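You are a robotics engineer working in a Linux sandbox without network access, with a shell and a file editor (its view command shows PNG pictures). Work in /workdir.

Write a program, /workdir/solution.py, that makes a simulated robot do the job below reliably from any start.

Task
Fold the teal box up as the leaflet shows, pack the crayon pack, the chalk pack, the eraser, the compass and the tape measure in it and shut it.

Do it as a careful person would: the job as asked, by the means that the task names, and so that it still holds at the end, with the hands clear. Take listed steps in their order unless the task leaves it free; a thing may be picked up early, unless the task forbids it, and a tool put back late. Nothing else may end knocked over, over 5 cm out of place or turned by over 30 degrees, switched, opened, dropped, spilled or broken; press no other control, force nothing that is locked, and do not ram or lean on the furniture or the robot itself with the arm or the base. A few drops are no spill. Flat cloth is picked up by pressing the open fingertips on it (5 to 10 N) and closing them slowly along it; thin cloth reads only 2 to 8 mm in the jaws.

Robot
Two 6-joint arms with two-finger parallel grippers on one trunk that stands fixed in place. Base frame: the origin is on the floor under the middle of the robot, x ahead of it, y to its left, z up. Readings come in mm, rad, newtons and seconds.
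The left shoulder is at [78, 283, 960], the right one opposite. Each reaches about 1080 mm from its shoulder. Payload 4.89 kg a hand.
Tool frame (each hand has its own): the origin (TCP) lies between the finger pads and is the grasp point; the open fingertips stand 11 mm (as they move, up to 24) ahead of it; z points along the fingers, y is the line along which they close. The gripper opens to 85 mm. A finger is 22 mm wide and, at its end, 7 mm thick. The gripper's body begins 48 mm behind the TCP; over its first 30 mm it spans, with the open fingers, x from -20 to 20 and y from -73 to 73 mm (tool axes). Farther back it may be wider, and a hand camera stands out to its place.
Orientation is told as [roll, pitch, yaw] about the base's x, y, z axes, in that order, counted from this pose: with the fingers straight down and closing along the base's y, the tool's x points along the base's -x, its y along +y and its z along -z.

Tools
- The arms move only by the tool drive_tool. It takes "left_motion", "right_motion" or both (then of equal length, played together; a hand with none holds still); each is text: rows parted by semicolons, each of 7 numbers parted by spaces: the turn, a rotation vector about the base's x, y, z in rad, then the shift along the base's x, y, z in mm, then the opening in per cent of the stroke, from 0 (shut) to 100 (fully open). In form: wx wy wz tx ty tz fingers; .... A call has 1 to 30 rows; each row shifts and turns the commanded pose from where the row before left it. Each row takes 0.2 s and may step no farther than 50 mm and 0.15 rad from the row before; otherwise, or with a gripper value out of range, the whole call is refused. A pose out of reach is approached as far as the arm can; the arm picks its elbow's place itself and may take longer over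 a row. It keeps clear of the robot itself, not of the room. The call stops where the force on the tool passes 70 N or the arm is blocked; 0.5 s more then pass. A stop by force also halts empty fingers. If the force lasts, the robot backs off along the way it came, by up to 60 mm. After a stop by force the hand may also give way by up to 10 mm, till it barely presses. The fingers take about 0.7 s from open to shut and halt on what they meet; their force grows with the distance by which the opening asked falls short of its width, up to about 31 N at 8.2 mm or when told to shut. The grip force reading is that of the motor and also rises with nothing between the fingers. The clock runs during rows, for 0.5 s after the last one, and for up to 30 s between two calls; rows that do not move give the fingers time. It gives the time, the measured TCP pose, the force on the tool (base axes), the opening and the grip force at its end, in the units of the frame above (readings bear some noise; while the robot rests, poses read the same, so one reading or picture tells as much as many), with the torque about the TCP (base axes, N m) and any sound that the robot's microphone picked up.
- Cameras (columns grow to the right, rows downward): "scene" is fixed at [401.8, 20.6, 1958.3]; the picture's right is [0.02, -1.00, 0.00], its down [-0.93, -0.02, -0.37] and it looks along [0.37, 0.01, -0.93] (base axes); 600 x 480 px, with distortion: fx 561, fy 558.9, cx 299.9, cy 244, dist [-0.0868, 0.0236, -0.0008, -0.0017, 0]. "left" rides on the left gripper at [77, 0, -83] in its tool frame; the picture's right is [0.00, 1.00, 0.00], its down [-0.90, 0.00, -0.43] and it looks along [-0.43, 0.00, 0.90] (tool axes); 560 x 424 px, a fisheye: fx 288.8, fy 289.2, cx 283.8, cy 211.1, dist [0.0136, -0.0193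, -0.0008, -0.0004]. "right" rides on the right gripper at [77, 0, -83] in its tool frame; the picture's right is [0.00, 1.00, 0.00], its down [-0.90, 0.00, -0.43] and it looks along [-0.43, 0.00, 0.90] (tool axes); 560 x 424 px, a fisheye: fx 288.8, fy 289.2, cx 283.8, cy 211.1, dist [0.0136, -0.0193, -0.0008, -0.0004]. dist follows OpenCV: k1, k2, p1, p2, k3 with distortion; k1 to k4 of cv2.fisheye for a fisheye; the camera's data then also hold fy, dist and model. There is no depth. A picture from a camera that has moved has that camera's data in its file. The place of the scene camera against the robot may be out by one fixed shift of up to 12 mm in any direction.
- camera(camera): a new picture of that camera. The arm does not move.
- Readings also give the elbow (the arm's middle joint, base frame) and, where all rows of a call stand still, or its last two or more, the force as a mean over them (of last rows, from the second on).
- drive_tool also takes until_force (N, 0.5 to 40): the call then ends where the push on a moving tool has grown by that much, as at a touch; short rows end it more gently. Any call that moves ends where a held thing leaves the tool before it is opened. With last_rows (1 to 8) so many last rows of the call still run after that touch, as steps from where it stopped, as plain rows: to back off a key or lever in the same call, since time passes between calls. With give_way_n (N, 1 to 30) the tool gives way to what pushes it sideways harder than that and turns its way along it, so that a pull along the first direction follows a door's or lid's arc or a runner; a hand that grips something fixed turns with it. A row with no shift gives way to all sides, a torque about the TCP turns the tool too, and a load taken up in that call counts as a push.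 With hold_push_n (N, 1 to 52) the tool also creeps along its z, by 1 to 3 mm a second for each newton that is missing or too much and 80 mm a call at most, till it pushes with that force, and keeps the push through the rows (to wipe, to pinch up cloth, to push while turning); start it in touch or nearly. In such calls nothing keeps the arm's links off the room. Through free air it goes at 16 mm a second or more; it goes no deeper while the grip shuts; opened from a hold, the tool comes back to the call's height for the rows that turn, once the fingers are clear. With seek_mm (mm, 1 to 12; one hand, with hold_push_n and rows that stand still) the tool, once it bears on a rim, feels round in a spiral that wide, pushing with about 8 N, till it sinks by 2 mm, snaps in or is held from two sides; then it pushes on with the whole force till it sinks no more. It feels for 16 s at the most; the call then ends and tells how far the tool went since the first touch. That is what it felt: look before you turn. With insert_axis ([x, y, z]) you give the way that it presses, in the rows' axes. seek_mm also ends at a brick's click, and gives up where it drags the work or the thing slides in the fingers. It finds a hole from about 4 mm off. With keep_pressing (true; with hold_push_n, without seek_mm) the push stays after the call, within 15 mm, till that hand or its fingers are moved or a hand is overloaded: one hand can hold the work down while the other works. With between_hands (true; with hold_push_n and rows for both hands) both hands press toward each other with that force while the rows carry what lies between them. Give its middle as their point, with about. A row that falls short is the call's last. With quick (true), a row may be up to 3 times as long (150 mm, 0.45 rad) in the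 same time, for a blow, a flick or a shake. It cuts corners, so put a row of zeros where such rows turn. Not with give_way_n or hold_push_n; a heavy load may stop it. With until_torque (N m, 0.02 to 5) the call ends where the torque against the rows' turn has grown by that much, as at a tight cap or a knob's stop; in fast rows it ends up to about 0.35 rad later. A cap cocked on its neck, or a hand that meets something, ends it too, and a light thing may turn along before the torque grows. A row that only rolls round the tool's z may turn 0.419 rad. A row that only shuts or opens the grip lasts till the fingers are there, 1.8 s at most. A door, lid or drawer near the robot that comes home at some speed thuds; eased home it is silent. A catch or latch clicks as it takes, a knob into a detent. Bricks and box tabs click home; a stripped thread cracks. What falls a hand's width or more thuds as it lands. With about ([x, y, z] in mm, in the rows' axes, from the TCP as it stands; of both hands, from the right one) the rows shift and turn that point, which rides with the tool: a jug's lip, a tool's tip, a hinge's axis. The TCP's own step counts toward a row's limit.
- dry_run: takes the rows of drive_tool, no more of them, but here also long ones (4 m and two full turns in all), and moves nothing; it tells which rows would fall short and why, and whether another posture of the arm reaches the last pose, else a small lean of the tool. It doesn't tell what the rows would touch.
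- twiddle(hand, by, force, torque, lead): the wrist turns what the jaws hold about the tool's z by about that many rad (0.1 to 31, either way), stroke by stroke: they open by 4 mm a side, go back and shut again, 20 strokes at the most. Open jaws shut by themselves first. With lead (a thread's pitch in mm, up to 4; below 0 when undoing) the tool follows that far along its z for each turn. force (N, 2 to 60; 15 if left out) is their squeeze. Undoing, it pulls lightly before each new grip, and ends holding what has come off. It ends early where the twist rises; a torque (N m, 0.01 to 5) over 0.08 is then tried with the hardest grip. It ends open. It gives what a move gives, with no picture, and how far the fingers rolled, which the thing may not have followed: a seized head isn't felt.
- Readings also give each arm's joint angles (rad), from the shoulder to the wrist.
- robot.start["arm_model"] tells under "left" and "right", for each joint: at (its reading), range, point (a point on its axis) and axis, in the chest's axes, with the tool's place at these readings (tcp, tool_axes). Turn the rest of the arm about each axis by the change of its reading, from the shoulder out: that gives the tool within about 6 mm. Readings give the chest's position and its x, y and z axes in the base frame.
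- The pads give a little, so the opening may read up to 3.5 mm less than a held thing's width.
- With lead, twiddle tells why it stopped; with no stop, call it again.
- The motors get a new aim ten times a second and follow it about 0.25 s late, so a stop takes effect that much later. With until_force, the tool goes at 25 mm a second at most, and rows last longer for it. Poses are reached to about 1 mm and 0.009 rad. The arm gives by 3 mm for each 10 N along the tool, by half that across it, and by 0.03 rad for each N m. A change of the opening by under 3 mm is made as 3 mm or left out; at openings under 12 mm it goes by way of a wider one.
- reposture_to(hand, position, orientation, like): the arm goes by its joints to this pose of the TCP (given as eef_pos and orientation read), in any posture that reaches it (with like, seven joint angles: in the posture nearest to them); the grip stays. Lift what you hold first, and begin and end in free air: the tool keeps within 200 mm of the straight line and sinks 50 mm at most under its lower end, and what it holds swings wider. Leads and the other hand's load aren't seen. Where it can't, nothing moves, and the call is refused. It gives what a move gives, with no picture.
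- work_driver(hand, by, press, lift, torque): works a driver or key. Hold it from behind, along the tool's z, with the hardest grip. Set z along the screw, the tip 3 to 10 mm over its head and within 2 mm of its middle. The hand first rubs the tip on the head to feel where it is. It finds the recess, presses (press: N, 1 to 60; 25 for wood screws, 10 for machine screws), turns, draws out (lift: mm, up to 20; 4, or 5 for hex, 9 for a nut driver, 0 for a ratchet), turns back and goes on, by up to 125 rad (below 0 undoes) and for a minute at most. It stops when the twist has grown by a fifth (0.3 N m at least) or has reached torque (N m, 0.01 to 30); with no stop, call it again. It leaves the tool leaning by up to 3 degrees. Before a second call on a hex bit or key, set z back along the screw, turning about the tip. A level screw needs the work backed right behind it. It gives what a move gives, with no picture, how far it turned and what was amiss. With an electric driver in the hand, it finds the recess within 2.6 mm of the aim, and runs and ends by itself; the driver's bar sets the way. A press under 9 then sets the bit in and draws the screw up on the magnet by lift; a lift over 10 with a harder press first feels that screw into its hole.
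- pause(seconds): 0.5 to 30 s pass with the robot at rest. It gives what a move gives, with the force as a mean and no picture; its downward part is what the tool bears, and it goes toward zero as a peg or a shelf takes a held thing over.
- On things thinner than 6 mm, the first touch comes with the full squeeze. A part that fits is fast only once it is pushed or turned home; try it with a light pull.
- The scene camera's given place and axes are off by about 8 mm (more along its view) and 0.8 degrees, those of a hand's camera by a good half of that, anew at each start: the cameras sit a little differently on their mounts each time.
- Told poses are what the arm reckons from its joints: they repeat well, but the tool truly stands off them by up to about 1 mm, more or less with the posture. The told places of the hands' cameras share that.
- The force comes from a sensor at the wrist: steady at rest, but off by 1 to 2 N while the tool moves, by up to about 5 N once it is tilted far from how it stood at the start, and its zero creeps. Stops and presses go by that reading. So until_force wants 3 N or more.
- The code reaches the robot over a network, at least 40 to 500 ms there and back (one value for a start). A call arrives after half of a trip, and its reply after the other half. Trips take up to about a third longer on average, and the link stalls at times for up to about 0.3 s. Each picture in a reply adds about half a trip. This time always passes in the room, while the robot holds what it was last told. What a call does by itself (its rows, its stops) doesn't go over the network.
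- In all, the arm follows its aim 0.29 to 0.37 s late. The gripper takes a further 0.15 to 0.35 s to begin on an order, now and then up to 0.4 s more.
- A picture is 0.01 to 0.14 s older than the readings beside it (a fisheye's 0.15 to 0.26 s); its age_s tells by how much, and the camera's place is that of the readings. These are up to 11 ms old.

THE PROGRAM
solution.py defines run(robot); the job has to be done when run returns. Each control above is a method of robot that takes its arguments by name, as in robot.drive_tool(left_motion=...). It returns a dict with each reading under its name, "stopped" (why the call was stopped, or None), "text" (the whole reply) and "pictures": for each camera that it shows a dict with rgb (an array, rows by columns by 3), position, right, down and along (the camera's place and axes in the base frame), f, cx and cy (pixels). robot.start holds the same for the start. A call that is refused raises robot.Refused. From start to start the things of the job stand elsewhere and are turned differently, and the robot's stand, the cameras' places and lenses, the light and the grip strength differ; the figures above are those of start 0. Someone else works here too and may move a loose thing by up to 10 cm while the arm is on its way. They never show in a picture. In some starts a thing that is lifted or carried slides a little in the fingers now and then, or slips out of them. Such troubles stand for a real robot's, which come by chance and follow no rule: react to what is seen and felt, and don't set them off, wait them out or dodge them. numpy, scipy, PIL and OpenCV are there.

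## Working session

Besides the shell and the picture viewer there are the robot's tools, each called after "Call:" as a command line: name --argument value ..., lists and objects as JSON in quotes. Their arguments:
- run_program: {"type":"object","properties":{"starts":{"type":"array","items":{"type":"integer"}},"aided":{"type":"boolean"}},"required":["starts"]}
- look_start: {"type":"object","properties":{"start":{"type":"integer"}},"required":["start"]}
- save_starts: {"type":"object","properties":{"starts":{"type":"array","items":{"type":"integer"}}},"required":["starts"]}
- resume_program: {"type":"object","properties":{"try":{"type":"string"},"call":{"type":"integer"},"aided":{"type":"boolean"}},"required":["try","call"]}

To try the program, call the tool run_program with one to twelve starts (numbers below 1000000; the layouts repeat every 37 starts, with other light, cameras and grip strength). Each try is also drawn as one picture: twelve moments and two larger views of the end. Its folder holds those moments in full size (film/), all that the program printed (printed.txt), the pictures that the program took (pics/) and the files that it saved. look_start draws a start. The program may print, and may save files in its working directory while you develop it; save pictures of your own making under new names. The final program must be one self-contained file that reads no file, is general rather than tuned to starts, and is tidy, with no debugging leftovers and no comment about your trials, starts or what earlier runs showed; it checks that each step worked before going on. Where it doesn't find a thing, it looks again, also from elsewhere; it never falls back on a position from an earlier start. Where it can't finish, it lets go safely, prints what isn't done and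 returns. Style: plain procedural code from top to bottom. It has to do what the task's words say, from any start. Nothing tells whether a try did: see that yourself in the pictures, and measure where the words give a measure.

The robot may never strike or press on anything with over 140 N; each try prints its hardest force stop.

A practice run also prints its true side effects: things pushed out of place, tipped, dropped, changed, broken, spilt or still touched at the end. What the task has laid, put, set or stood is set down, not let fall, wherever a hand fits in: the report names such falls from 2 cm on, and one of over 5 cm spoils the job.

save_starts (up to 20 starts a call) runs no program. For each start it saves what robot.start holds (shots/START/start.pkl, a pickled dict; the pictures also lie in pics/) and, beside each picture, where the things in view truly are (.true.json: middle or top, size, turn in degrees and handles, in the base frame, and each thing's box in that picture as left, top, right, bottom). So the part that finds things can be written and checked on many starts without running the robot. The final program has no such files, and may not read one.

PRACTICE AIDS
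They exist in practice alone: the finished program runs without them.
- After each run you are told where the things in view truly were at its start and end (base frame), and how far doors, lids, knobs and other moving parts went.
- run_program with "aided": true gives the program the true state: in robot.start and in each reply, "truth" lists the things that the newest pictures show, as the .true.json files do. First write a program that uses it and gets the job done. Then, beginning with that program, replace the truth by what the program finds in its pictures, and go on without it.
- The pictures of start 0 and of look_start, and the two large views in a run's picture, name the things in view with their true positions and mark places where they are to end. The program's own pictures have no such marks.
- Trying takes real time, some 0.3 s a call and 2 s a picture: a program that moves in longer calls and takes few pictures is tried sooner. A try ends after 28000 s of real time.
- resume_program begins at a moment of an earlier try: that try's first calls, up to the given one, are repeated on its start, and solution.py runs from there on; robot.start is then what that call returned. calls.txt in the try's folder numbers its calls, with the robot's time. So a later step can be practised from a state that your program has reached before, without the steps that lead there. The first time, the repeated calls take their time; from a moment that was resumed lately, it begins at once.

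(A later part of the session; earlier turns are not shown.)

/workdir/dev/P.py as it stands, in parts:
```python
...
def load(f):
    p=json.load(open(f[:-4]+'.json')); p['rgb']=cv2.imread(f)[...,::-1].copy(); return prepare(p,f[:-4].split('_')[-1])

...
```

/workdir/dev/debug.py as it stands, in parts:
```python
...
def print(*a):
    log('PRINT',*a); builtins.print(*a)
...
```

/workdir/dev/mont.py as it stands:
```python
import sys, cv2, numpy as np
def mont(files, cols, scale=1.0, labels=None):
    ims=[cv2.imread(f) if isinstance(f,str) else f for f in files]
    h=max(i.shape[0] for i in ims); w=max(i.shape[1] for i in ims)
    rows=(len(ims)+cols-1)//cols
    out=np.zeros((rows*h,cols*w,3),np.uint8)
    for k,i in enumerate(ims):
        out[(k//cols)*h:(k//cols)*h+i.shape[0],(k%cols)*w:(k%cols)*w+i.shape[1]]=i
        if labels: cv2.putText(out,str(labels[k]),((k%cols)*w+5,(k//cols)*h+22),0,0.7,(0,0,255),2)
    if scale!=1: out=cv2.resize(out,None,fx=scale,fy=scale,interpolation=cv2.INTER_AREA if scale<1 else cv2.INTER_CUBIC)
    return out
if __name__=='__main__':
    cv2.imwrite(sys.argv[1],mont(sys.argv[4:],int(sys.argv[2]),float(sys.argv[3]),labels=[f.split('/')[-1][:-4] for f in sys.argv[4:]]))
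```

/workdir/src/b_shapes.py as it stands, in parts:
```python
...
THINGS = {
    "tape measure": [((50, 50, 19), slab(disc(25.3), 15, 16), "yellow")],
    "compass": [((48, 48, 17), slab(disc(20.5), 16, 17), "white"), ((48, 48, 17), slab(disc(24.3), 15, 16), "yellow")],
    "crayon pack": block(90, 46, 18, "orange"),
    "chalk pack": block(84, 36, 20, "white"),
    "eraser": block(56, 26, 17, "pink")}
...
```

```bash
cd /workdir; dev/l 063 25 "STAGE 6" 220 | head -70; for s in 16 18 19 21 22 23 24 25 26 27 28 29; do echo "== $s"; grep -E "PRINT|OBSTR" runs/063_start$s/log.txt | cut -c1-170; done
```

```text
STAGE 6 call 483 952s shutting the lid
 m484 954s hold:529 r[0 -86 123] F[0 0 2] Fs=90 Ns=92 Fbe=84 Nbe=86 fw=89 top=92 in=87 d(1.1,1.5,0.3) 
 m485 956s hold:529 r[0 -87 77] F[0 0 1] Fs=90 Ns=92 Fbe=84 Nbe=86 fw=89 top=92 in=87 d(1.1,1.5,0.3) 
 m486 958s press:519 r[0 -87 69] F[-8 1 33] Fs=90 Ns=92 Fbe=84 Nbe=86 fw=89 top=92 in=87 d(1.1,1.5,0.3) 
 m487 962s shut_lid:1353 l[-18 184 239] F[0 -1 1] Fs=90 Ns=92 Fbe=84 Nbe=86 Nw=95 fw=89 top=92 in=87 d(1.1,1.5,0.3) 
LOOK 488 962s shut_lid:1353 (780,-142,-0.2) d(0.5,2.4,0.2) Fs=89 Ns=93 Ffe=90 Nfe=90 Fbe=85 Nbe=85 Fw=96 Nw=96 flap=42 fw=89 top=92 in=88
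 m489 965s fold_back_wall:1315 l[0 324 108] F[1 -2 2] o30 Fs=90 Ns=92 Nfe=90 Fw=98 flap=45 fw=89 top=92 in=87 d(1.5,2.4,0.2) 
 m490 969s fold_back_wall:1315 l[0 289 35] F[1 -4 2] o3 Ns=92 Nfe=90 Fw=98 Nw=95 flap=53 fw=89 top=92 in=87 lid=1 d(1.5,2.4,0.2) 
 m491 972s fold_back_wall:1316 l[-1 124 218] F[0 0 0] o3 Ns=91 Nfe=90 Fw=98 Nw=95 flap=37 fw=89 top=92 in=87 lid=12 d(1.5,2.4,0.2) 
 m493 976s fold_back_wall:1318 l[0 216 171] F[1 -2 0] o2 Ns=91 Nfe=90 Fw=98 Nw=95 flap=47 fw=89 top=92 in=87 lid=4 d(1.5,2.4,0.2) 
 m494 978s fold_back_wall:1319 l[0 216 170] F[0 0 0] o51 Fs=90 Ns=91 Nfe=90 Nw=95 flap=45 fw=89 top=92 in=87 d(1.5,2.4,0.2) 
 m495 979s fold_back_wall:1320 l[0 216 230] F[0 0 0] o51 Fs=90 Ns=91 Nfe=90 Nbe=86 flap=45 fw=89 top=92 in=87 d(1.5,2.4,0.2) 
 m496 981s fold_back_wall:1321 l[-16 124 238] F[0 0 1] Fs=90 Ns=91 Nfe=90 Fbe=85 Nbe=86 fw=89 top=92 in=87 bw=23 d(1.5,2.4,0.2) 
LOOK 497 981s fold_back_wall:1321 (781,-142,-0.2) d(0.7,2.0,0.2) Fs=89 Ns=93/91 Ffe=90 Nfe=90 Fbe=85 Nbe=85 Fw=97 Nw=95 flap=44 fw=89 top=92 in=88 bw=25/23 lid=-3
 m498 987s shut_lid:1357 l[0 351 228] F[0 -1 2] Fs=90 Ns=91 Nfe=90 Fbe=85 Nbe=86 flap=45 fw=89 top=92 in=87 d(1.7,2.0,0.2) 
 m499 990s shut_lid:1357 l[1 258 60] F[0 6 6] Ns=91 Nfe=90 Fw=98 Nw=95 flap=84 fw=89 top=92 in=87 d(1.7,2.0,0.2) 
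 m500 993s shut_lid:1358 l[0 14 134] F[0 -1 4] Nfe=90 Fw=98 Nw=94 flap=45 fw=89 top=92 in=87 bw=90 lid=49 d(1.7,1.0,0.2) 
 m501 996s shut_lid:1360 l[1 58 75] F[2 0 4] o85 Nfe=90 Fbe=90 Nbe=90 flap=45 fw=89 top=92 in=87 bw=90 lid=48 d(1.7,1.0,0.2) 
 m502 997s shut_lid:1362 r[-1 -156 120] F[0 0 0] Fbe=90 Nbe=90 Fw=98 Nw=94 flap=45 fw=89 top=92 bw=90 lid=48 d(1.7,1.0,0.2) 
 m503 999s shut_lid:1364 r[0 -108 214] F[0 0 1] Fs=90 Ns=91 Fbe=90 Nbe=90 Fw=98 Nw=94 flap=45 bw=90 lid=48 d(1.7,0.0,0.2) 
 m504 1004s shut_lid:1367 r[0 -121 79] F[0 0 2] l[1 41 61] F[0 0 2] o85 Nfe=90 Fbe=90 Nbe=90 flap=45 fw=89 top=92 in=87 bw=90 lid=78 d(1.7,-3.0,0.2) 
 m505 1006s shut_lid:1370 r[0 -61 106] F[0 0 0] Fbe=90 Nbe=90 Fw=98 flap=45 fw=89 top=92 in=87 bw=90 lid=78 d(1.7,-3.0,0.2) 
 m506 1008s shut_lid:1372 r[0 -63 76] F[-1 1 10] Nfe=90 Fbe=90 Nbe=90 flap=7 fw=89 top=92 in=87 bw=90 lid=89 d(1.7,-3.0,0.2) 
 m507 1010s shut_lid:1373 l[1 109 152] F[0 0 1] o84 Ns=91 Nfe=90 Fw=98 Nw=94 flap=1 fw=89 top=92 in=87 lid=89 d(1.7,-3.0,0.2) 
 m508 1012s shut_lid:1374 r[0 -124 182] F[0 0 0] Fbe=87 Nbe=88 Fw=98 Nw=94 flap=21 fw=89 top=92 bw=56 lid=53 d(1.7,-3.0,0.2) 
 m509 1014s aside:542 l[-59 364 222] F[0 -1 1] Fs=90 Ns=91 Nfe=90 Nw=94 flap=21 fw=89 top=92 in=87 lid=51 d(1.7,-3.0,0.2) 
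 m510 1015s aside:542 l[-59 363 222] F[0 -1 1] Fs=90 Ns=91 Nfe=90 Nw=94 flap=21 fw=89 top=92 in=87 lid=51 d(1.7,-3.0,0.2) 
 m511 1017s shut_lid:1376 r[-16 -63 239] F[1 -1 0] Ns=91 Nfe=90 Fw=98 Nw=94 flap=21 fw=89 top=92 in=87 lid=51 d(1.7,-3.0,0.2) 
LOOK 512 failed
LOOK 512 1017s shut_lid:1376 (783,-145,-0.4) d(0.3,-0.1,0.4) Fs=90 Ns=92 Ffe=90 Nfe=90 Fbe=85 Nbe=87 Fw=96 Nw=95 flap=25/21 fw=90 top=92 in=88 bw=53 lid=49/51
PRINT Trouble in shutting the lid: the lid is not shut.
WITHDRAW ['File "solution.py", line 1443, in manage', 'File "solution.py", line 1378, in shut_lid']
 m514 1030s withdraw:1415 l[-61 373 262] F[0 -1 0] Ns=91 Nfe=90 Fw=98 Nw=94 flap=21 fw=89 top=92 in=87 lid=51 d(0.3,-0.1,0.4) 
 m515 1034s park:551 l[-387 561 260] F[0 0 0] Ns=91 Nfe=90 Fw=98 Nw=94 flap=21 fw=89 top=92 in=87 lid=51 d(0.3,-0.1,0.4) 
 m516 1036s withdraw:1415 r[-21 -68 278] F[0 0 0] Ns=91 Nfe=90 Fw=98 Nw=94 flap=21 fw=89 top=92 in=87 lid=51 d(0.3,-0.1,0.4) 
 m517 1039s park:551 r[-381 -277 258] F[0 0 0] Nfe=90 d(0.3,-0.1,0.4) 
 m519 1042s regroup:1426 r[-17 -64 237] F[1 -1 0] Ns=91 Nfe=90 Fw=98 Nw=94 flap=21 fw=89 top=92 in=87 lid=51 d(0.3,-0.1,0.4) 
LOOK 520 failed
LOOK 520 1042s regroup:1426 (783,-145,-0.4) d(-0.1,0.2,0.4) Fs=90 Ns=92 Ffe=90 Nfe=89 Fbe=84 Nbe=87 Fw=95/98 Nw=95 flap=23 fw=89 top=92 in=88 bw=50 lid=52
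 m521 1062s hold:529 r[0 -86 122] F[0 0 1] Fs=90 Ns=91 Nfe=90 Nw=94 flap=21 fw=89 top=92 in=87 lid=51 d(-0.1,0.2,0.4) 
 m522 1064s hold:529 r[0 -86 75] F[0 0 1] Fs=90 Ns=91 Nfe=90 Fbe=87 Nbe=88 fw=89 top=92 in=87 lid=51 d(-0.1,0.2,0.4) 
 m523 1065s press:519 r[0 -86 69] F[-8 1 34] Fs=90 Ns=91 Nfe=90 Fbe=87 Nbe=88 fw=89 top=92 in=87 lid=51 d(-0.1,0.2,0.4) 
 m524 1069s shut_lid:1357 l[0 215 230] F[0 -1 2] Fs=90 Ns=91 Nfe=90 Nbe=88 flap=21 fw=89 top=92 in=87 lid=51 d(0.9,0.2,0.4) 
 m525 1072s shut_lid:1357 l[0 121 179] F[1 0 2] Ns=91 Nfe=90 Fw=98 Nw=94 flap=21 fw=89 top=92 in=87 lid=51 d(0.9,0.2,0.4) 
 !! shut_lid:1358 stopped in row 11 (left hand): the force on the tool passed its limit at 72 N (the readings are from after the stop)
 m526 1075s shut_lid:1358 l[7 29 171] F[0 3 5] Ns=92 Nfe=90 Fw=102 Nw=96 flap=21 fw=90 top=92 in=87 lid=61 d(6.0,-7.8,-1.6) stopped in row 11 (left hand): the force on the tool passed its limit at 72 N (the readings are 
PRINT Trouble in shutting the lid: stopped in row 11 (left hand): the force on the tool passed its limit at 72 N (the readings are from after the stop); the commanded pose is now the measured one.
WITHDRAW ['File "solution.py", line 1358, in shut_lid', 'File "solution.py", line 450, in go', 'File "solution.py", line 1509, in move', 'File "solution.py", line 440, in move']
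 m528 1078s withdraw:1415 l[6 51 202] F[1 -1 2] Ns=92 Nfe=90 Fw=98 Nw=95 flap=21 fw=90 top=92 in=87 lid=55 d(6.0,-7.8,-1.6) 
 m529 1082s park:551 l[-388 561 257] F[0 0 0] Fs=92 Ns=92 Nfe=90 Fbe=88 Nbe=88 fw=90 top=92 in=87 lid=51 d(6.0,-7.8,-1.6) 
 m530 1083s withdraw:1415 r[2 -119 97] F[0 0 1] Fs=92 Ns=92 Nfe=90 Nw=95 flap=21 fw=89 top=92 in=87 lid=51 d(6.0,-7.8,-1.6) 
 m531 1087s park:551 r[-381 -275 256] F[0 0 0] Nfe=90 d(6.0,-7.8,-1.6) 
 m533 1090s regroup:1426 r[-18 -62 235] F[0 -1 0] Ns=92 Nfe=90 Fw=98 Nw=95 flap=21 fw=89 top=92 in=87 lid=51 d(6.0,-7.8,-1.6) 
LOOK 534 failed
LOOK 534 1090s regroup:1426 (789,-153,-2.0) d(0.4,-0.1,-0.0) Fs=91 Ns=93 Ffe=90 Nfe=89 Fbe=86 Nbe=87 Fw=95/98 Nw=95 flap=23 fw=89 top=92 in=88 bw=51 lid=51
 m535 1110s hold:529 r[0 -86 125] F[0 0 1] Fs=92 Ns=92 Nfe=90 Nw=95 flap=21 fw=89 top=92 in=87 lid=51 d(0.4,-0.1,-0.0) 
 m536 1112s hold:529 r[0 -86 77] F[0 0 1] Fs=92 Ns=92 Nfe=90 Fbe=88 Nbe=88 fw=89 top=92 in=87 lid=51 d(0.4,-0.1,-0.0) 
 m537 1113s press:519 r[0 -87 69] F[-7 2 33] Fs=92 Ns=92 Nfe=90 Fbe=88 Nbe=88 fw=89 top=92 in=87 lid=51 d(0.4,-0.1,-0.0) 
 m538 1118s shut_lid:1357 l[-1 215 228] F[0 0 2] Fs=92 Ns=92 Nfe=90 Nbe=88 flap=21 fw=90 top=94 in=87 lid=51 d(0.4,-0.1,-0.0) 
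 m539 1121s shut_lid:1357 l[0 121 177] F[0 0 2] Ns=92 Nfe=90 Fw=98 Nw=95 flap=21 fw=90 top=94 in=87 lid=51 d(0.4,-0.1,-0.0) 
 !! shut_lid:1358 stopped in row 11 (left hand): the force on the tool passed its limit at 72 N (the readings are from after the stop)
 m540 1124s shut_lid:1358 l[6 29 170] F[1 2 5] Ns=92 Nfe=90 Fw=98 Nw=95 flap=21 fw=90 top=93 in=86 lid=61 d(6.7,-8.9,-2.0) stopped in row 11 (left hand): the force on the tool passed its limit at 72 N (the readings are f
PRINT Trouble in shutting the lid: stopped in row 11 (left hand): the force on the tool passed its limit at 72 N (the readings are from after the stop); the commanded pose is now the measured one.
WITHDRAW ['File "solution.py", line 1358, in shut_lid', 'File "solution.py", line 450, in go', 'File "solution.py", line 1509, in move', 'File "solution.py", line 440, in move']
 m542 1126s withdraw:1415 l[6 52 200] F[1 -1 3] Ns=92 Nfe=90 Fw=98 Nw=95 flap=21 fw=90 top=93 in=86 lid=55 d(6.7,-8.9,-2.0) 
 m543 1130s park:551 l[-408 558 258] F[0 0 0] Fs=92 Ns=92 Nfe=90 Fbe=88 Nbe=88 fw=90 top=93 in=86 lid=51 d(6.7,-8.9,-2.0) 
 m544 1132s withdraw:1415 r[2 -119 96] F[0 0 1] Fs=92 Ns=92 Nfe=90 Nw=95 flap=21 fw=89 top=93 in=86 lid=51 d(6.7,-8.9,-2.0) 
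 m545 1136s park:551 r[-379 -279 257] F[0 0 0] Nfe=90 d(6.7,-8.9,-2.0) 
PRINT Not done shutting the lid
== 16
OBSTRUCT chalk pack 0 332
PRINT Trouble in packing: the tape measure was not found.
PRINT Trouble in packing: the tape measure was not found.
PRINT Trouble in packing: the tape measure was not found.
PRINT Not done packing
== 18
OBSTRUCT compass 178 -10
PRINT Trouble in folding the sides: something lies in the way.
PRINT Trouble in packing: the chalk pack could not be put in the box.
PRINT Trouble in packing: the chalk pack could not be put in the box.
PRINT Trouble in packing: the chalk pack could not be put in the box.
PRINT Not done packing
== 19
OBSTRUCT chalk pack -30 330
PRINT Trouble in folding the lid's wings and flap: something lies in the way.
PRINT Trouble in folding the lid's wings and flap: something lies in the way.
PRINT Trouble in packing: the compass was not found.
PRINT Trouble in packing: the compass was not found.
PRINT Trouble in packing: the compass was not found.
PRINT Not done packing
== 21
OBSTRUCT compass 178 -10
PRINT Trouble in folding the sides: something lies in the way.
PRINT Trouble in folding the sides: something lies in the way.
== 22
OBSTRUCT compass 178 -10
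== 23
PRINT Trouble in packing: the compass was not found.
PRINT Trouble in packing: there is no room for the fingers round the compass.
PRINT Trouble in packing: there is no room for the fingers round the compass.
PRINT Not done packing
== 24
OBSTRUCT compass 178 -10
PRINT Trouble in folding the sides: something lies in the way.
PRINT Trouble in folding the sides: something lies in the way.
== 25
OBSTRUCT chalk pack -30 330
PRINT Trouble in folding the lid's wings and flap: something lies in the way.
PRINT Trouble in folding the lid's wings and flap: something lies in the way.
PRINT Trouble in shutting the lid: the lid is not shut.
PRINT Trouble in shutting the lid: stopped in row 11 (left hand): the force on the tool passed its limit at 72 N (the readings are from after the stop); the commanded pos
PRINT Trouble in shutting the lid: stopped in row 11 (left hand): the force on the tool passed its limit at 72 N (the readings are from after the stop); the commanded pos
PRINT Not done shutting the lid
== 26
OBSTRUCT chalk pack 0 332
== 27
OBSTRUCT chalk pack -30 330
PRINT Trouble in folding the lid's wings and flap: something lies in the way.
PRINT Trouble in folding the lid's wings and flap: something lies in the way.
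PRINT Trouble in packing: the compass was not found.
PRINT Trouble in packing: the compass was not found.
PRINT Trouble in packing: the compass was not found.
PRINT Not done packing
== 28
OBSTRUCT compass 178 -10
PRINT Trouble in folding the sides: something lies in the way.
PRINT Trouble in folding the sides: something lies in the way.
== 29
OBSTRUCT chalk pack 0 332
PRINT Trouble in folding the lid's wings and flap: something lies in the way.
PRINT Trouble in folding the lid's wings and flap: something lies in the way.
```

```bash
cd /workdir; dev/l 063 21 "OBSTRUCT" 190 | head -75 | cut -c1-190
```

```text
OBSTRUCT compass 178 -10
 m46 111s hold:529 l[-9 26 110] F[0 0 1] d(-1.0,0.4,-0.1) 
 m47 113s feel_down:504 l[-10 25 49] F[0 0 2] d(-1.0,0.4,-0.1) 
 m48 115s feel_down:505 l[-9 26 29] F[0 0 1] d(-1.0,0.4,-0.1) 
 m49 116s hold:529 l[-9 26 29] F[0 0 1] d(-1.0,0.4,-0.1) 
 m50 118s press:519 l[-9 26 23] F[-13 2 43] d(-1.0,0.4,-0.1) 
 m51 123s pin:765 r[-17 -63 240] F[0 0 0] d(-1.0,0.4,-0.1) 
LOOK 52 123s pin:765 (771,-31,0.1) d(-1.6,0.8,-0.1)
 m53 126s pry:791 r[166 -25 109] F[0 0 -1] d(-1.6,0.8,-0.1) 
 m54 128s feel_down:504 r[167 -25 50] F[0 0 0] d(-0.6,0.8,-0.1) 
 m55 130s feel_down:505 r[168 -25 39] F[1 0 0] d(-0.6,0.8,-0.1) stopped in row 1 (right hand): UF
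PRINT Trouble in folding the sides: something lies in the way.
WITHDRAW ['File "solution.py", line 829, in fold', 'File "solution.py", line 791, in pry', 'File "solution.py", line 512, in enter', 'File "solution.py", line 506, in feel_down']
 m57 132s withdraw:1415 r[167 -41 75] F[0 -1 -1] d(-0.6,0.8,-0.1) 
 m58 137s park:551 r[-373 -388 258] F[0 0 0] d(-0.6,0.8,-0.1) 
 m59 139s withdraw:1415 l[-10 47 34] F[0 0 1] d(-0.6,11.8,-0.1) 
 m60 144s park:551 l[-371 451 236] F[0 0 1] d(-0.6,11.8,-0.1) 
 m62 150s regroup:1426 r[-18 -24 237] F[0 0 0] d(-0.6,11.8,-0.1) 
LOOK 63 150s regroup:1426 (771,-20,0.2) d(-0.8,0.9,-0.2) Fs=-1 Ns=-0
 m64 156s inspect:1154 r[173 -24 204] F[0 0 -1] d(-0.8,0.9,-0.2) 
FIND 65 156s find_thing:1554 compass compas(177,-21,0 y0 t0 l0) s0.87 err(-0.1,-0.4,-0.5,0) T0
 m66 160s inspect:1160 r[160 -86 115] F[0 0 0] d(-0.8,0.9,-0.2) 
 m68 162s inspect:1160 r[207 -79 114] F[-1 0 0] d(-0.8,0.9,-0.2) 
MEAS 69 compas(179,-21,7 y0 t7 l0) err(-1.0,-1.0,-7.1,0) T0 [(26, 26), (25, 25)]
WAY ('right', array([0, 0, -12, 2]), 'e18 tw-7')
 m70 167s travel:497 r[149 -23 96] F[0 0 0] o62 d(-0.8,0.9,-0.2) 
 m71 169s pick:1197 r[155 -23 81] F[0 0 0] o62 d(-0.8,0.9,-0.2) 
 m72 172s pick:1198 r[172 -21 30] F[0 0 0] o62 d(-0.8,0.9,-0.2) 
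 m73 175s pick:1199 r[172 -21 30] F[0 0 0] o46 d(-0.8,0.9,-0.2) 
 m74 177s travel:497 r[159 -199 66] F[0 0 0] o46 d(-0.8,0.9,-0.2) 
 m75 180s put:1214 r[159 -199 33] F[0 0 1] o46 d(-0.8,0.9,-0.2) stopped in row 2 (right hand): UF
 m76 182s put:1223 r[159 -199 33] F[0 0 0] o54 d(-0.8,0.9,-0.2) 
 m77 183s put:1224 r[147 -202 92] F[0 0 0] o54 d(-0.8,0.9,-0.2) 
PUT compas(163,-198,0 y15 t0 l0) e19 True o 54.4
 m78 187s park:551 r[-372 -398 258] F[0 0 0] d(-0.8,0.9,-0.2) 
 m79 191s hold:529 l[-11 28 87] F[0 -1 1] d(-0.8,0.9,-0.2) 
 m80 193s feel_down:504 l[-10 28 27] F[0 -1 1] d(-0.8,0.9,-0.2) 
 m81 194s feel_down:505 l[-10 28 25] F[-1 -1 4] d(-0.8,0.9,-0.2) stopped in row 1 (left hand): UF
PRINT Trouble in folding the sides: something lies in the way.
WITHDRAW ['File "solution.py", line 764, in pin', 'File "solution.py", line 529, in hold', 'File "solution.py", line 512, in enter', 'File "solution.py", line 506, in feel_down']
 m83 197s withdraw:1415 l[-10 48 59] F[0 0 2] d(-0.8,0.9,-0.2) 
 m84 201s park:551 l[-370 440 258] F[0 0 0] d(-0.8,0.9,-0.2) 
 m85 203s withdraw:1415 r[-371 -398 299] F[0 0 0] d(-0.8,0.9,-0.2) 
 m86 204s park:551 r[-372 -399 259] F[0 0 0] d(-0.8,0.9,-0.2) 
 m88 210s regroup:1426 r[-16 -24 238] F[0 0 0] d(-0.8,0.9,-0.2) 
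LOOK 89 210s regroup:1426 (771,-20,0.1) d(-1.1,0.7,-0.1) Fs=-1 Ns=0
 m90 216s park:551 r[-372 -399 259] F[0 0 0] d(-1.1,0.7,-0.1) 
 m91 220s hold:529 l[-11 27 109] F[0 -1 1] d(-1.1,0.7,-0.1) 
 m92 222s feel_down:504 l[-10 28 48] F[0 0 1] d(-1.1,0.7,-0.1) 
 m93 224s feel_down:505 l[-10 27 28] F[0 -1 2] d(-1.1,0.7,-0.1) 
 m94 225s hold:529 l[-10 27 28] F[0 0 2] d(-1.1,0.7,-0.1) 
 m95 227s press:519 l[-10 28 23] F[-13 2 44] d(-1.1,0.7,-0.1) 
 m96 232s pin:765 r[-17 -65 239] F[0 0 0] d(-1.1,0.7,-0.1) 
LOOK 97 232s pin:765 (771,-20,0.1) d(-1.1,1.0,-0.1) Fs=-1/0 Ns=-1
 m98 234s pry:791 r[166 -26 109] F[0 -1 -1] d(-1.1,1.0,-0.1) 
 m99 236s feel_down:504 r[166 -25 49] F[0 -1 -1] d(-1.1,1.0,-0.1) 
 m100 238s feel_down:505 r[167 -24 29] F[0 -1 0] d(-1.1,1.0,-0.1) 
 m101 239s pry:791 r[167 -24 29] F[0 -1 0] d(-1.1,1.0,-0.1) 
 m102 240s pry:793 r[168 -25 22] F[0 -1 0] d(-1.1,1.0,-0.1) 
 m103 242s pry:795 r[159 -25 23] F[19 1 0] d(-1.1,1.0,-0.1) 
 m104 244s pry:800 r[158 -25 23] F[23 1 0] Fs=1 d(-1.1,1.0,-0.1) 
 m105 246s pry:802 r[139 -26 60] F[13 -1 8] Fs=53 d(-1.1,-0.0,-0.1) 
 m106 248s pry:803 r[169 -25 54] F[0 -1 -1] Fs=23 d(-1.1,-0.0,-0.1) 
 m107 251s fold:831 r[-16 -64 238] F[0 0 0] Fs=23 d(-1.1,-0.0,-0.1) 
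LOOK 108 251s fold:831 (771,-20,-0.1) d(-1.5,0.4,0.1) Fs=21/23 Ns=-1
 m109 254s bend:815 r[168 -25 110] F[0 -1 0] Fs=23 d(-1.5,0.4,0.1) 
 m110 255s feel_down:504 r[168 -25 50] F[0 -1 0] Fs=23 d(-1.5,0.4,0.1) 
 m111 257s feel_down:505 r[168 -25 24] F[0 -1 0] Fs=23 d(-1.5,0.4,0.1) 
 m112 263s bend:815 r[78 -25 49] F[7 0 11] Fs=143 Ffe=-15 Fbe=-15 d(-0.5,0.4,0.1) 
 m114 276s bend:817 r[156 -25 109] F[0 0 0] Fs=87 Ffe=-13 Fbe=-13 d(-0.5,0.4,0.1) 
 m115 279s fold:837 r[-16 -64 238] F[0 0 0] Fs=87 Ffe=-13 Fbe=-13 d(-0.5,0.4,0.1) 
LOOK 116 279s fold:837 (772,-20,-0.1) d(-0.7,0.3,0.1) Fs=87 Ns=-2/0 Ffe=-15 Fbe=-13
 m117 283s pry:791 r[-166 -25 109] F[0 0 0] Fs=87 Fbe=-13 d(-0.7,0.3,0.1) 
 m118 285s feel_down:504 r[-166 -25 49] F[0 -1 0] Fs=87 Fbe=-13 d(-0.7,0.3,0.1) 
 m119 287s feel_down:505 r[-165 -25 29] F[0 -1 0] Fs=87 Fbe=-13 d(-0.7,0.3,0.1) 
```

```bash
cd /workdir; grep -n -E "^(FIND|MEAS|WAY|PUT|DROP|CHECK|PRINT|THINGS)" runs/063_start18/log.txt | cut -c1-200 | head -60
```

```text
22:THINGS {'tape measure': (930, -417, 0.51), 'compass': (898, -341, 0.86), 'crayon pack': (750, 351, 0.75), 'chalk pack': (845, 699, 0.69), 'eraser': (730, -335, 0.73)} work 770.0 -35 [  1.4  -3.    
26:FIND 32 66s find_thing:1554 compass compas(127,-304,0 y0 t0 l0) s0.84 err(-0.1,-0.6,-0.5,0) T0
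29:MEAS 36 compas(128,-305,0 y0 t0 l1) err(-0.8,-0.3,-0.5,0) T0 [(48, 48), (48, 48)]
30:WAY ('right', array([  0,   0, -12,   2]), 'e18.9 tw-6')
39:PUT compas(178,-10,0 y30 t0 l0) e18.9 True o 54.1
52:PRINT Trouble in folding the sides: something lies in the way.
61:FIND 65 142s find_thing:1554 compass compas(178,-23,0 y0 t0 l0) s0.84 err(0.4,-0.2,-0.5,0) T0
64:MEAS 69 compas(179,-23,0 y0 t0 l1) err(-0.4,0.3,-0.5,0) T0 [(46, 46), (46, 46)]
65:WAY ('right', array([  0,   0, -12,   2]), 'e18.9 tw7')
74:PUT compas(144,-247,0 y15 t0 l1) e18.9 True o 54.1
77:FIND 80 175s find_thing:1554 chalk pack chalk (180,255,0 y88 t0 l0) s0.73 err(-0.0,0.3,0.0,0) T0
80:MEAS 84 chalk (180,255,0 y88 t0 l0) err(0.3,0.4,0.0,0) T0 [(52, 52), (42, 42)]
81:WAY ('left', array([0, 0, 0, 2]), 'e18.1 tw-80')
90:PUT chalk (143,383,0 y0 t0 l0) e19.0 True o 41.9
341:CHECK
343:FIND 353 740s find_thing:1554 tape measure tape m(155,-388,0 y0 t0 l0) s0.55 err(-2.8,0.9,-0.5,0) T0
346:MEAS 357 tape m(156,-388,0 y0 t0 l0) err(-3.4,0.3,-0.5,0) T0 [(46, 46), (46, 46)]
347:WAY ('right', array([  0,   0, -18,   2]), 'e19.0 tw-0')
356:PUT tape m(43,-29,3 y-61 t0 l0) e18.0 True o 56.3
359:CHECK tape m(43,-30,3 y0 t0 l0)err(-0.7,1.9,-0.5,0) T0
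361:FIND 369 773s find_thing:1554 compass compas(139,-245,0 y0 t0 l0) s0.83 err(0.0,-0.4,-0.5,0) T0
364:MEAS 373 compas(139,-246,0 y0 t0 l1) err(-0.7,-0.2,-0.5,0) T0 [(48, 48), (46, 46)]
365:WAY ('right', array([  0,   0, -12,   2]), 'e18.9 tw5')
374:DROP compass vd 26 h 95
377:CHECK tape m(44,-29,3 y0 t0 l0)err(-2.3,1.1,-0.5,0) T0 compas(48,29,0 y0 t0 l0)err(-1.5,-0.7,2.5,0) T0
380:FIND 386 810s find_thing:1554 compass compas(47,28,0 y0 t0 l0) s0.82 err(-0.7,0.2,2.5,0) T0
383:MEAS 390 compas(46,28,3 y0 t0 l1) err(0.0,-0.0,-0.5,0) T0 [(40, 46), (46, 48)]
384:WAY ('right', array([  0,   0, -18,   2]), 'e18.7 tw31')
394:PUT compas(44,34,3 y59 t0 l1) e18.7 True o 54.1
397:CHECK tape m(44,-28,3 y0 t0 l0)err(-2.2,0.0,-0.5,0) T0 compas(46,33,3 y0 t0 l0)err(-0.2,0.1,-0.5,0) T0
400:FIND 404 850s find_thing:1554 crayon pack crayon(-33,376,0 y20 t0 l0) s0.82 err(-0.6,0.1,0.0,0) T0
403:MEAS 408 crayon(-34,376,0 y20 t0 l0) err(-0.3,0.1,0.0,0) T0 [(48, 48), (58, 58)]
404:WAY ('left', array([ 0. , 16.2,  0. ,  2. ]), 'e18.7 tw25')
412:DROP crayon pack vd 67 h 93
415:FIND 417 875s find_thing:1554 crayon pack None
416:CHECK tape m(42,-31,3 y0 t0 l0)err(-0.9,2.9,-0.5,0) T0 compas(46,33,3 y0 t0 l0)err(-1.0,0.2,-0.5,0) T0
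418:FIND 419 877s find_thing:1554 crayon pack crayon(-40,100,0 y-2 t0 l0) s0.77 err(-0.4,-1.2,3.0,3) T0
421:MEAS 423 crayon(-40,98,3 y1 t0 l0) err(-0.3,0.5,0.0,-0) T0 [(54, 58), (50, 58)]
422:WAY ('left', array([ 0. , 16.2,  0. ,  2. ]), 'e18.7 tw28')
431:PUT crayon(-39,43,3 y-1 t0 l0) e18.7 True o 51.8
434:CHECK tape m(45,-28,3 y0 t0 l0)err(-3.0,0.5,-0.5,0) T0 compas(46,33,3 y0 t0 l0)err(-0.8,0.5,-0.5,0) T0 crayon(-38,43,3 y-1 t0 l0)err(-1.0,0.3,0.0,-0) T0
436:FIND 435 908s find_thing:1554 chalk pack chalk (127,385,0 y-0 t0 l0) s0.78 err(-0.3,0.9,0.0,0) T0
439:MEAS 439 chalk (127,385,0 y-0 t0 l0) err(-0.7,0.7,0.0,0) T0 [(52, 52), (52, 52)]
440:WAY ('left', array([0, 0, 0, 2]), 'e19.0 tw4')
448:DROP chalk pack vd 218 h 95
451:CHECK tape m(43,-30,3 y0 t0 l0)err(-1.2,2.4,-0.5,0) T0 compas(46,33,3 y0 t0 l0)err(-1.0,0.6,-0.5,0) T0 crayon(-38,43,3 y-1 t0 l0)err(-1.4,0.4,0.0,-0) T0
453:FIND 450 936s find_thing:1554 chalk pack chalk (184,173,0 y-2 t0 l0) s0.51 err(-124.8,74.6,23.0,1) T31
456:MEAS 454 None None None
459:FIND 458 950s find_thing:1554 chalk pack chalk (55,734,0 y-0 t0 l0) s0.65 err(-4.6,-488.4,23.0,-1) T31
462:MEAS 462 chalk (54,735,19 y-0 t3 l0) err(-4.4,-488.9,4.3,-1) T31 [(52, 52), (36, 52)]
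463:WAY ('left', array([0, 0, 0, 2]), 'e18.8 tw-20')
473:CHECK tape m(44,-30,3 y0 t0 l0)err(-2.1,1.2,-0.5,0) T0 compas(46,33,3 y0 t0 l0)err(-1.0,0.0,-0.5,0) T0 crayon(-38,43,3 y-1 t0 l0)err(-1.0,-0.1,0.0,-0) T0
475:FIND 474 983s find_thing:1554 chalk pack chalk (55,734,0 y-0 t0 l0) s0.66 err(-4.6,-488.9,23.0,-1) T31
478:MEAS 478 chalk (55,734,19 y-0 t3 l0) err(-4.4,-488.9,4.1,-1) T31 [(52, 52), (34, 52)]
479:WAY ('left', array([0, 0, 0, 2]), 'e18.8 tw-21')
489:CHECK tape m(44,-29,3 y0 t0 l0)err(-3.2,1.3,-0.5,0) T0 compas(45,33,3 y0 t0 l0)err(-1.5,0.2,-0.5,0) T0 crayon(-38,43,3 y-1 t0 l0)err(-1.8,0.3,0.0,-0) T0
491:FIND 490 1016s find_thing:1554 chalk pack chalk (55,734,0 y-0 t0 l0) s0.66 err(-4.7,-488.7,23.0,-1) T31
494:MEAS 494 chalk (55,734,21 y-1 t1 l0) err(-4.7,-488.4,2.5,0) T31 [(37, 42), (26, 52)]
495:WAY ('left', array([0, 0, 0, 2]), 'e18.8 tw-21')
505:CHECK tape m(44,-30,3 y0 t0 l0)err(-2.1,2.1,-0.5,0) T0 compas(46,32,3 y0 t0 l0)err(-1.0,0.6,-0.5,0) T0 crayon(-39,43,3 y-1 t0 l0)err(-0.8,0.4,0.0,-0) T0
```

```bash
cd /workdir; ls runs/063_start18/pics | head -8; ls shots | tr '\n' ' '; cat /tmp/d.py; python3 - <<'E'
import cv2,glob,numpy as np
f=sorted(glob.glob('/workdir/runs/063_start18/pics/*scene.png'))[1]
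a=cv2.imread(f); cv2.imwrite('/workdir/v/a.png',cv2.resize(a,None,fx=2,fy=2,interpolation=cv2.INTER_CUBIC))
E
```

```text
000_left.json
000_left.png
000_right.json
000_right.png
000_scene.json
000_scene.png
002_scene.json
002_scene.png
0 1 10 11 12 13 14 15 16 17 18 19 2 20 21 22 23 24 25 26 27 28 29 3 30 31 32 33 34 35 36 4 5 6 7 8 9 exec(open('/workdir/dev/P.py').read())
res={n:[] for n in THINGS}
fs=[sorted(glob.glob(d+'/pics/*scene.png'))[1] for d in sorted(glob.glob('/workdir/runs/06[01]_*'))]+[f'/workdir/shots/{s}/pics/000_scene.png' for s in range(37)]
for f in fs:
    tf=f[:-4]+'.true.json'
    import os
    if not os.path.exists(tf): tf=f'/workdir/shots/{f.split("start")[1].split("/")[0]}/pics/000_scene.true.json'
    t=json.load(open(tf)); t={x['name']:x for x in (t['things'] if isinstance(t,dict) else t)}
    pic=load(f); S.things=dict.fromkeys(THINGS)
    for n in THINGS:
        q=S.things[n]=survey(pic,n)
        if n not in t: continue
        e=q and np.hypot(q['x']-t[n]['centre'][0],q['y']-t[n]['centre'][1])
        if not q or e>45 or q['lie']: print(f[9:30],n,q and (round(q['score'],2),round(e),q['lie']))
        else: res[n].append(round(q['score'],2))
for n in res: print(n,sorted(res[n])[:8],np.median(res[n]))
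```

View /workdir/v/a.png

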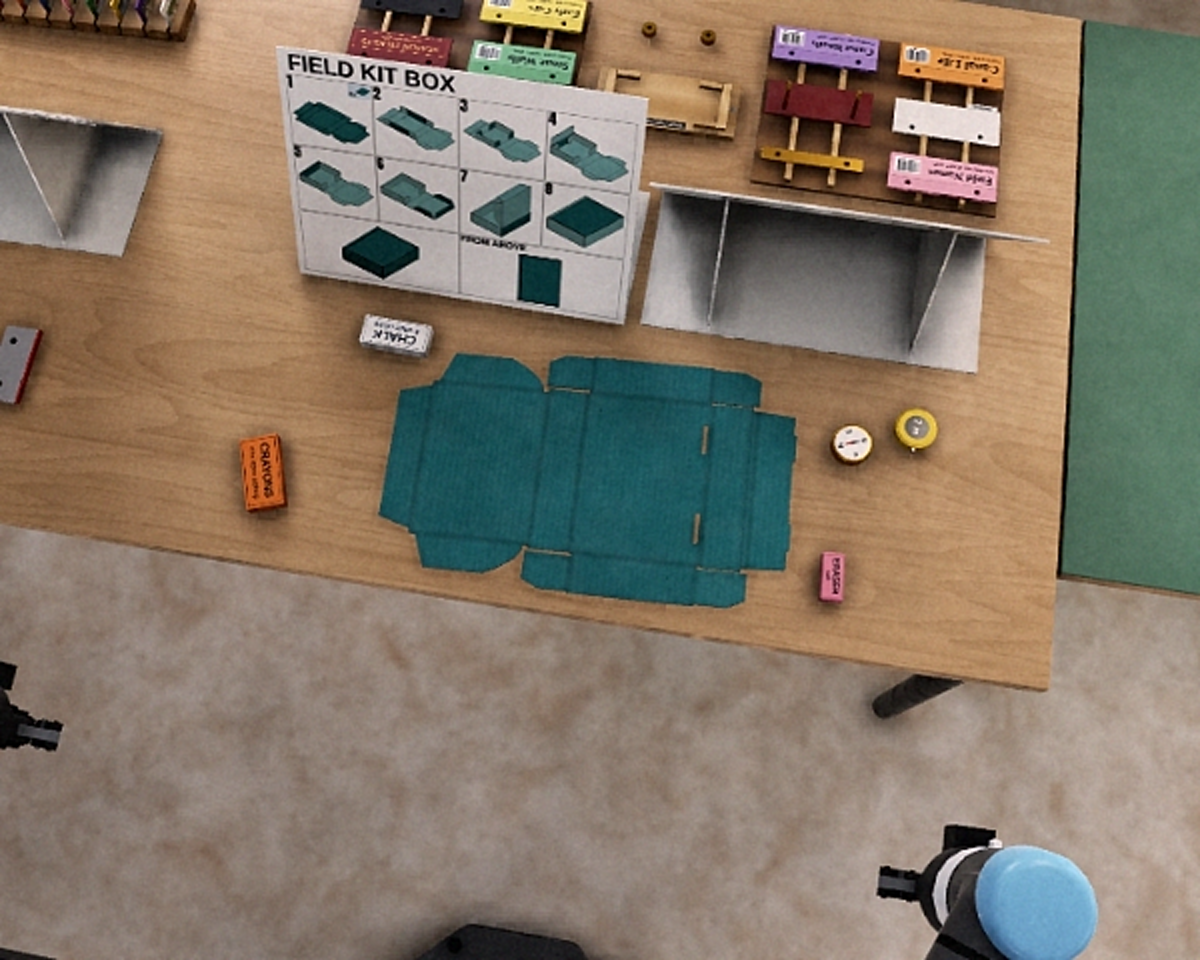

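```bash
cd /workdir; cat > /tmp/e.py <<'E'
exec(open('/workdir/dev/P.py').read())
import os,re
by={}
for d in sorted(glob.glob('/workdir/runs/*_start*')):
    s=int(d.split('start')[1]); fs=sorted(glob.glob(d+'/pics/*scene.png'))
    if len(fs)>1 and fs[1].split('/')[-1][:3] in('001','002','003'): by[s]=fs[1]
print(sorted(by))
out={}
for s in range(37):
    f=by.get(s,f'/workdir/shots/{s}/pics/000_scene.png')
    t=json.load(open(f'/workdir/shots/{s}/pics/000_scene.true.json')); t={x['name']:x for x in (t['things'] if isinstance(t,dict) else t)}
    if s==0: print([n for n in t if not n.startswith('teal')])
    out[s]=(f,t)
pickle.dump(out,open('/workdir/dev/scenes.pkl','wb'))
for s,(f,t) in out.items():
    b=t.get('teal box inside') or t.get('teal box')
    c=np.array(b.get('top',b.get('centre'))[:2])
    print(s,c.round(),[ (n[:3],int(t[n]['centre'][0]),int(t[n]['centre'][1]),int(np.linalg.norm(np.array(t[n]['centre'][:2])-c))) for n in THINGS if n in t])
E
python3 /tmp/e.py
```

```text
[0, 1, 2, 3, 4, 5, 6, 7, 8, 9, 10, 11, 12, 13, 14, 15, 16, 17, 18, 19, 20, 21, 22, 23, 24, 25, 26, 27, 28, 29, 30, 31]
['crayon pack', 'chalk pack', 'eraser', 'compass', 'tape measure']
0 [841.  29.] [('tap', 814, -341, 370), ('com', 943, -292, 336), ('cra', 929, 495, 474), ('cha', 896, 356, 331), ('era', 905, -220, 257)]
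1 [756. 159.] [('tap', 680, -302, 467), ('com', 835, -229, 395), ('cra', 825, 525, 372), ('cha', 751, 432, 273), ('era', 909, -176, 368)]
2 [ 796. -120.] [('tap', 839, -396, 279), ('com', 643, -378, 299), ('cra', 852, 254, 378), ('cha', 758, 390, 511), ('era', 770, -340, 221)]
3 [812. -66.] [('tap', 950, -482, 438), ('com', 814, -328, 262), ('cra', 844, 332, 399), ('cha', 738, 352, 424), ('era', 911, -321, 273)]
4 [783.  28.] [('tap', 798, -389, 417), ('com', 789, -301, 329), ('cra', 870, 415, 396), ('cha', 736, 429, 403), ('era', 711, -298, 333)]
5 [760. -57.] [('tap', 879, -280, 252), ('com', 852, -408, 362), ('cra', 838, 440, 503), ('cha', 862, 311, 381), ('era', 732, -388, 332)]
6 [793. -39.] [('tap', 821, -354, 316), ('com', 957, -254, 270), ('cra', 949, 448, 511), ('cha', 731, 447, 489), ('era', 834, -279, 243)]
7 [772.  41.] [('tap', 791, -348, 389), ('com', 911, -245, 317), ('cra', 912, 476, 456), ('cha', 690, 422, 389), ('era', 763, -205, 246)]
8 [794.  40.] [('tap', 760, -332, 373), ('com', 777, -226, 266), ('cra', 853, 498, 461), ('cha', 727, 432, 397), ('era', 907, -188, 254)]
9 [774.  52.] [('tap', 841, -244, 303), ('com', 732, -241, 295), ('cra', 844, 478, 431), ('cha', 715, 429, 381), ('era', 847, -332, 390)]
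10 [832.  76.] [('tap', 899, -176, 260), ('com', 877, -382, 460), ('cra', 871, 562, 487), ('cha', 881, 440, 367), ('era', 706, -174, 279)]
11 [760. -18.] [('tap', 905, -232, 258), ('com', 808, -407, 391), ('cra', 856, 426, 454), ('cha', 751, 361, 379), ('era', 767, -315, 297)]
12 [758. -61.] [('tap', 673, -312, 265), ('com', 809, -337, 280), ('cra', 749, 420, 481), ('cha', 786, 318, 380), ('era', 860, -424, 377)]
13 [802. -84.] [('tap', 923, -298, 245), ('com', 961, -472, 419), ('cra', 840, 432, 517), ('cha', 702, 296, 392), ('era', 782, -374, 290)]
14 [767. 145.] [('tap', 699, -221, 372), ('com', 912, -263, 433), ('cra', 866, 533, 400), ('cha', 720, 542, 399), ('era', 723, -141, 289)]
15 [772. -35.] [('tap', 860, -289, 268), ('com', 756, -404, 369), ('cra', 714, 339, 378), ('cha', 857, 415, 457), ('era', 719, -295, 265)]
16 [803. -33.] [('tap', 744, -441, 412), ('com', 836, -458, 426), ('cra', 672, 319, 375), ('cha', 846, 365, 400), ('era', 908, -332, 316)]
17 [ 824. -158.] [('tap', 954, -344, 226), ('com', 921, -453, 310), ('cra', 790, 380, 539), ('cha', 837, 260, 418), ('era', 700, -374, 249)]
18 [818. -97.] [('tap', 926, -414, 334), ('com', 897, -340, 255), ('cra', 749, 352, 454), ('cha', 950, 231, 353), ('era', 731, -335, 253)]
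19 [792. -94.] [('tap', 721, -409, 322), ('com', 864, -359, 274), ('cra', 849, 432, 529), ('cha', 867, 256, 357), ('era', 956, -346, 300)]
20 [773.   4.] [('tap', 891, -418, 438), ('com', 914, -237, 279), ('cra', 793, 480, 476), ('cha', 739, 342, 339), ('era', 844, -263, 276)]
21 [805. -54.] [('tap', 763, -441, 389), ('com', 864, -296, 249), ('cra', 922, 355, 425), ('cha', 778, 424, 478), ('era', 948, -343, 322)]
22 [753.  12.] [('tap', 742, -247, 259), ('com', 845, -282, 308), ('cra', 854, 449, 448), ('cha', 721, 408, 397), ('era', 767, -336, 348)]
23 [810.   8.] [('tap', 807, -368, 376), ('com', 861, -241, 254), ('cra', 823, 399, 391), ('cha', 713, 484, 485), ('era', 712, -274, 298)]
24 [757. -56.] [('tap', 795, -397, 343), ('com', 772, -298, 242), ('cra', 744, 351, 407), ('cha', 843, 357, 421), ('era', 907, -288, 276)]
25 [801. -73.] [('tap', 684, -358, 308), ('com', 829, -389, 317), ('cra', 853, 316, 392), ('cha', 717, 275, 357), ('era', 840, -519, 447)]
26 [759. -23.] [('tap', 760, -320, 297), ('com', 860, -322, 315), ('cra', 882, 387, 428), ('cha', 690, 359, 388), ('era', 880, -433, 427)]
27 [758. -24.] [('tap', 811, -353, 333), ('com', 910, -249, 271), ('cra', 735, 400, 424), ('cha', 900, 449, 493), ('era', 778, -274, 250)]
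28 [787. -38.] [('tap', 938, -413, 404), ('com', 877, -279, 257), ('cra', 896, 328, 381), ('cha', 791, 419, 457), ('era', 853, -353, 321)]
29 [ 805. -136.] [('tap', 727, -428, 302), ('com', 887, -400, 276), ('cra', 784, 389, 525), ('cha', 909, 292, 440), ('era', 809, -374, 238)]
30 [814.  28.] [('tap', 847, -272, 301), ('com', 944, -231, 289), ('cra', 920, 521, 504), ('cha', 877, 370, 347), ('era', 709, -222, 271)]
31 [783. 135.] [('tap', 836, -254, 392), ('com', 898, -88, 250), ('cra', 873, 493, 369), ('cha', 741, 526, 393), ('era', 785, -148, 283)]
32 [763. -11.] [('tap', 888, -377, 386), ('com', 713, -415, 407), ('cra', 831, 465, 480), ('cha', 846, 338, 358), ('era', 698, -296, 292)]
33 [750.  17.] [('tap', 903, -222, 283), ('com', 872, -387, 422), ('cra', 889, 405, 412), ('cha', 709, 407, 392), ('era', 713, -405, 423)]
34 [789.  55.] [('tap', 717, -248, 311), ('com', 887, -211, 283), ('cra', 704, 432, 386), ('cha', 886, 434, 391), ('era', 806, -380, 435)]
35 [827. -47.] [('tap', 883, -307, 265), ('com', 727, -287, 260), ('cra', 890, 299, 351), ('cha', 748, 356, 410), ('era', 796, -299, 253)]
36 [750. -33.] [('tap', 891, -235, 246), ('com', 766, -292, 259), ('cra', 824, 366, 405), ('cha', 692, 357, 394), ('era', 649, -292, 277)]
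```

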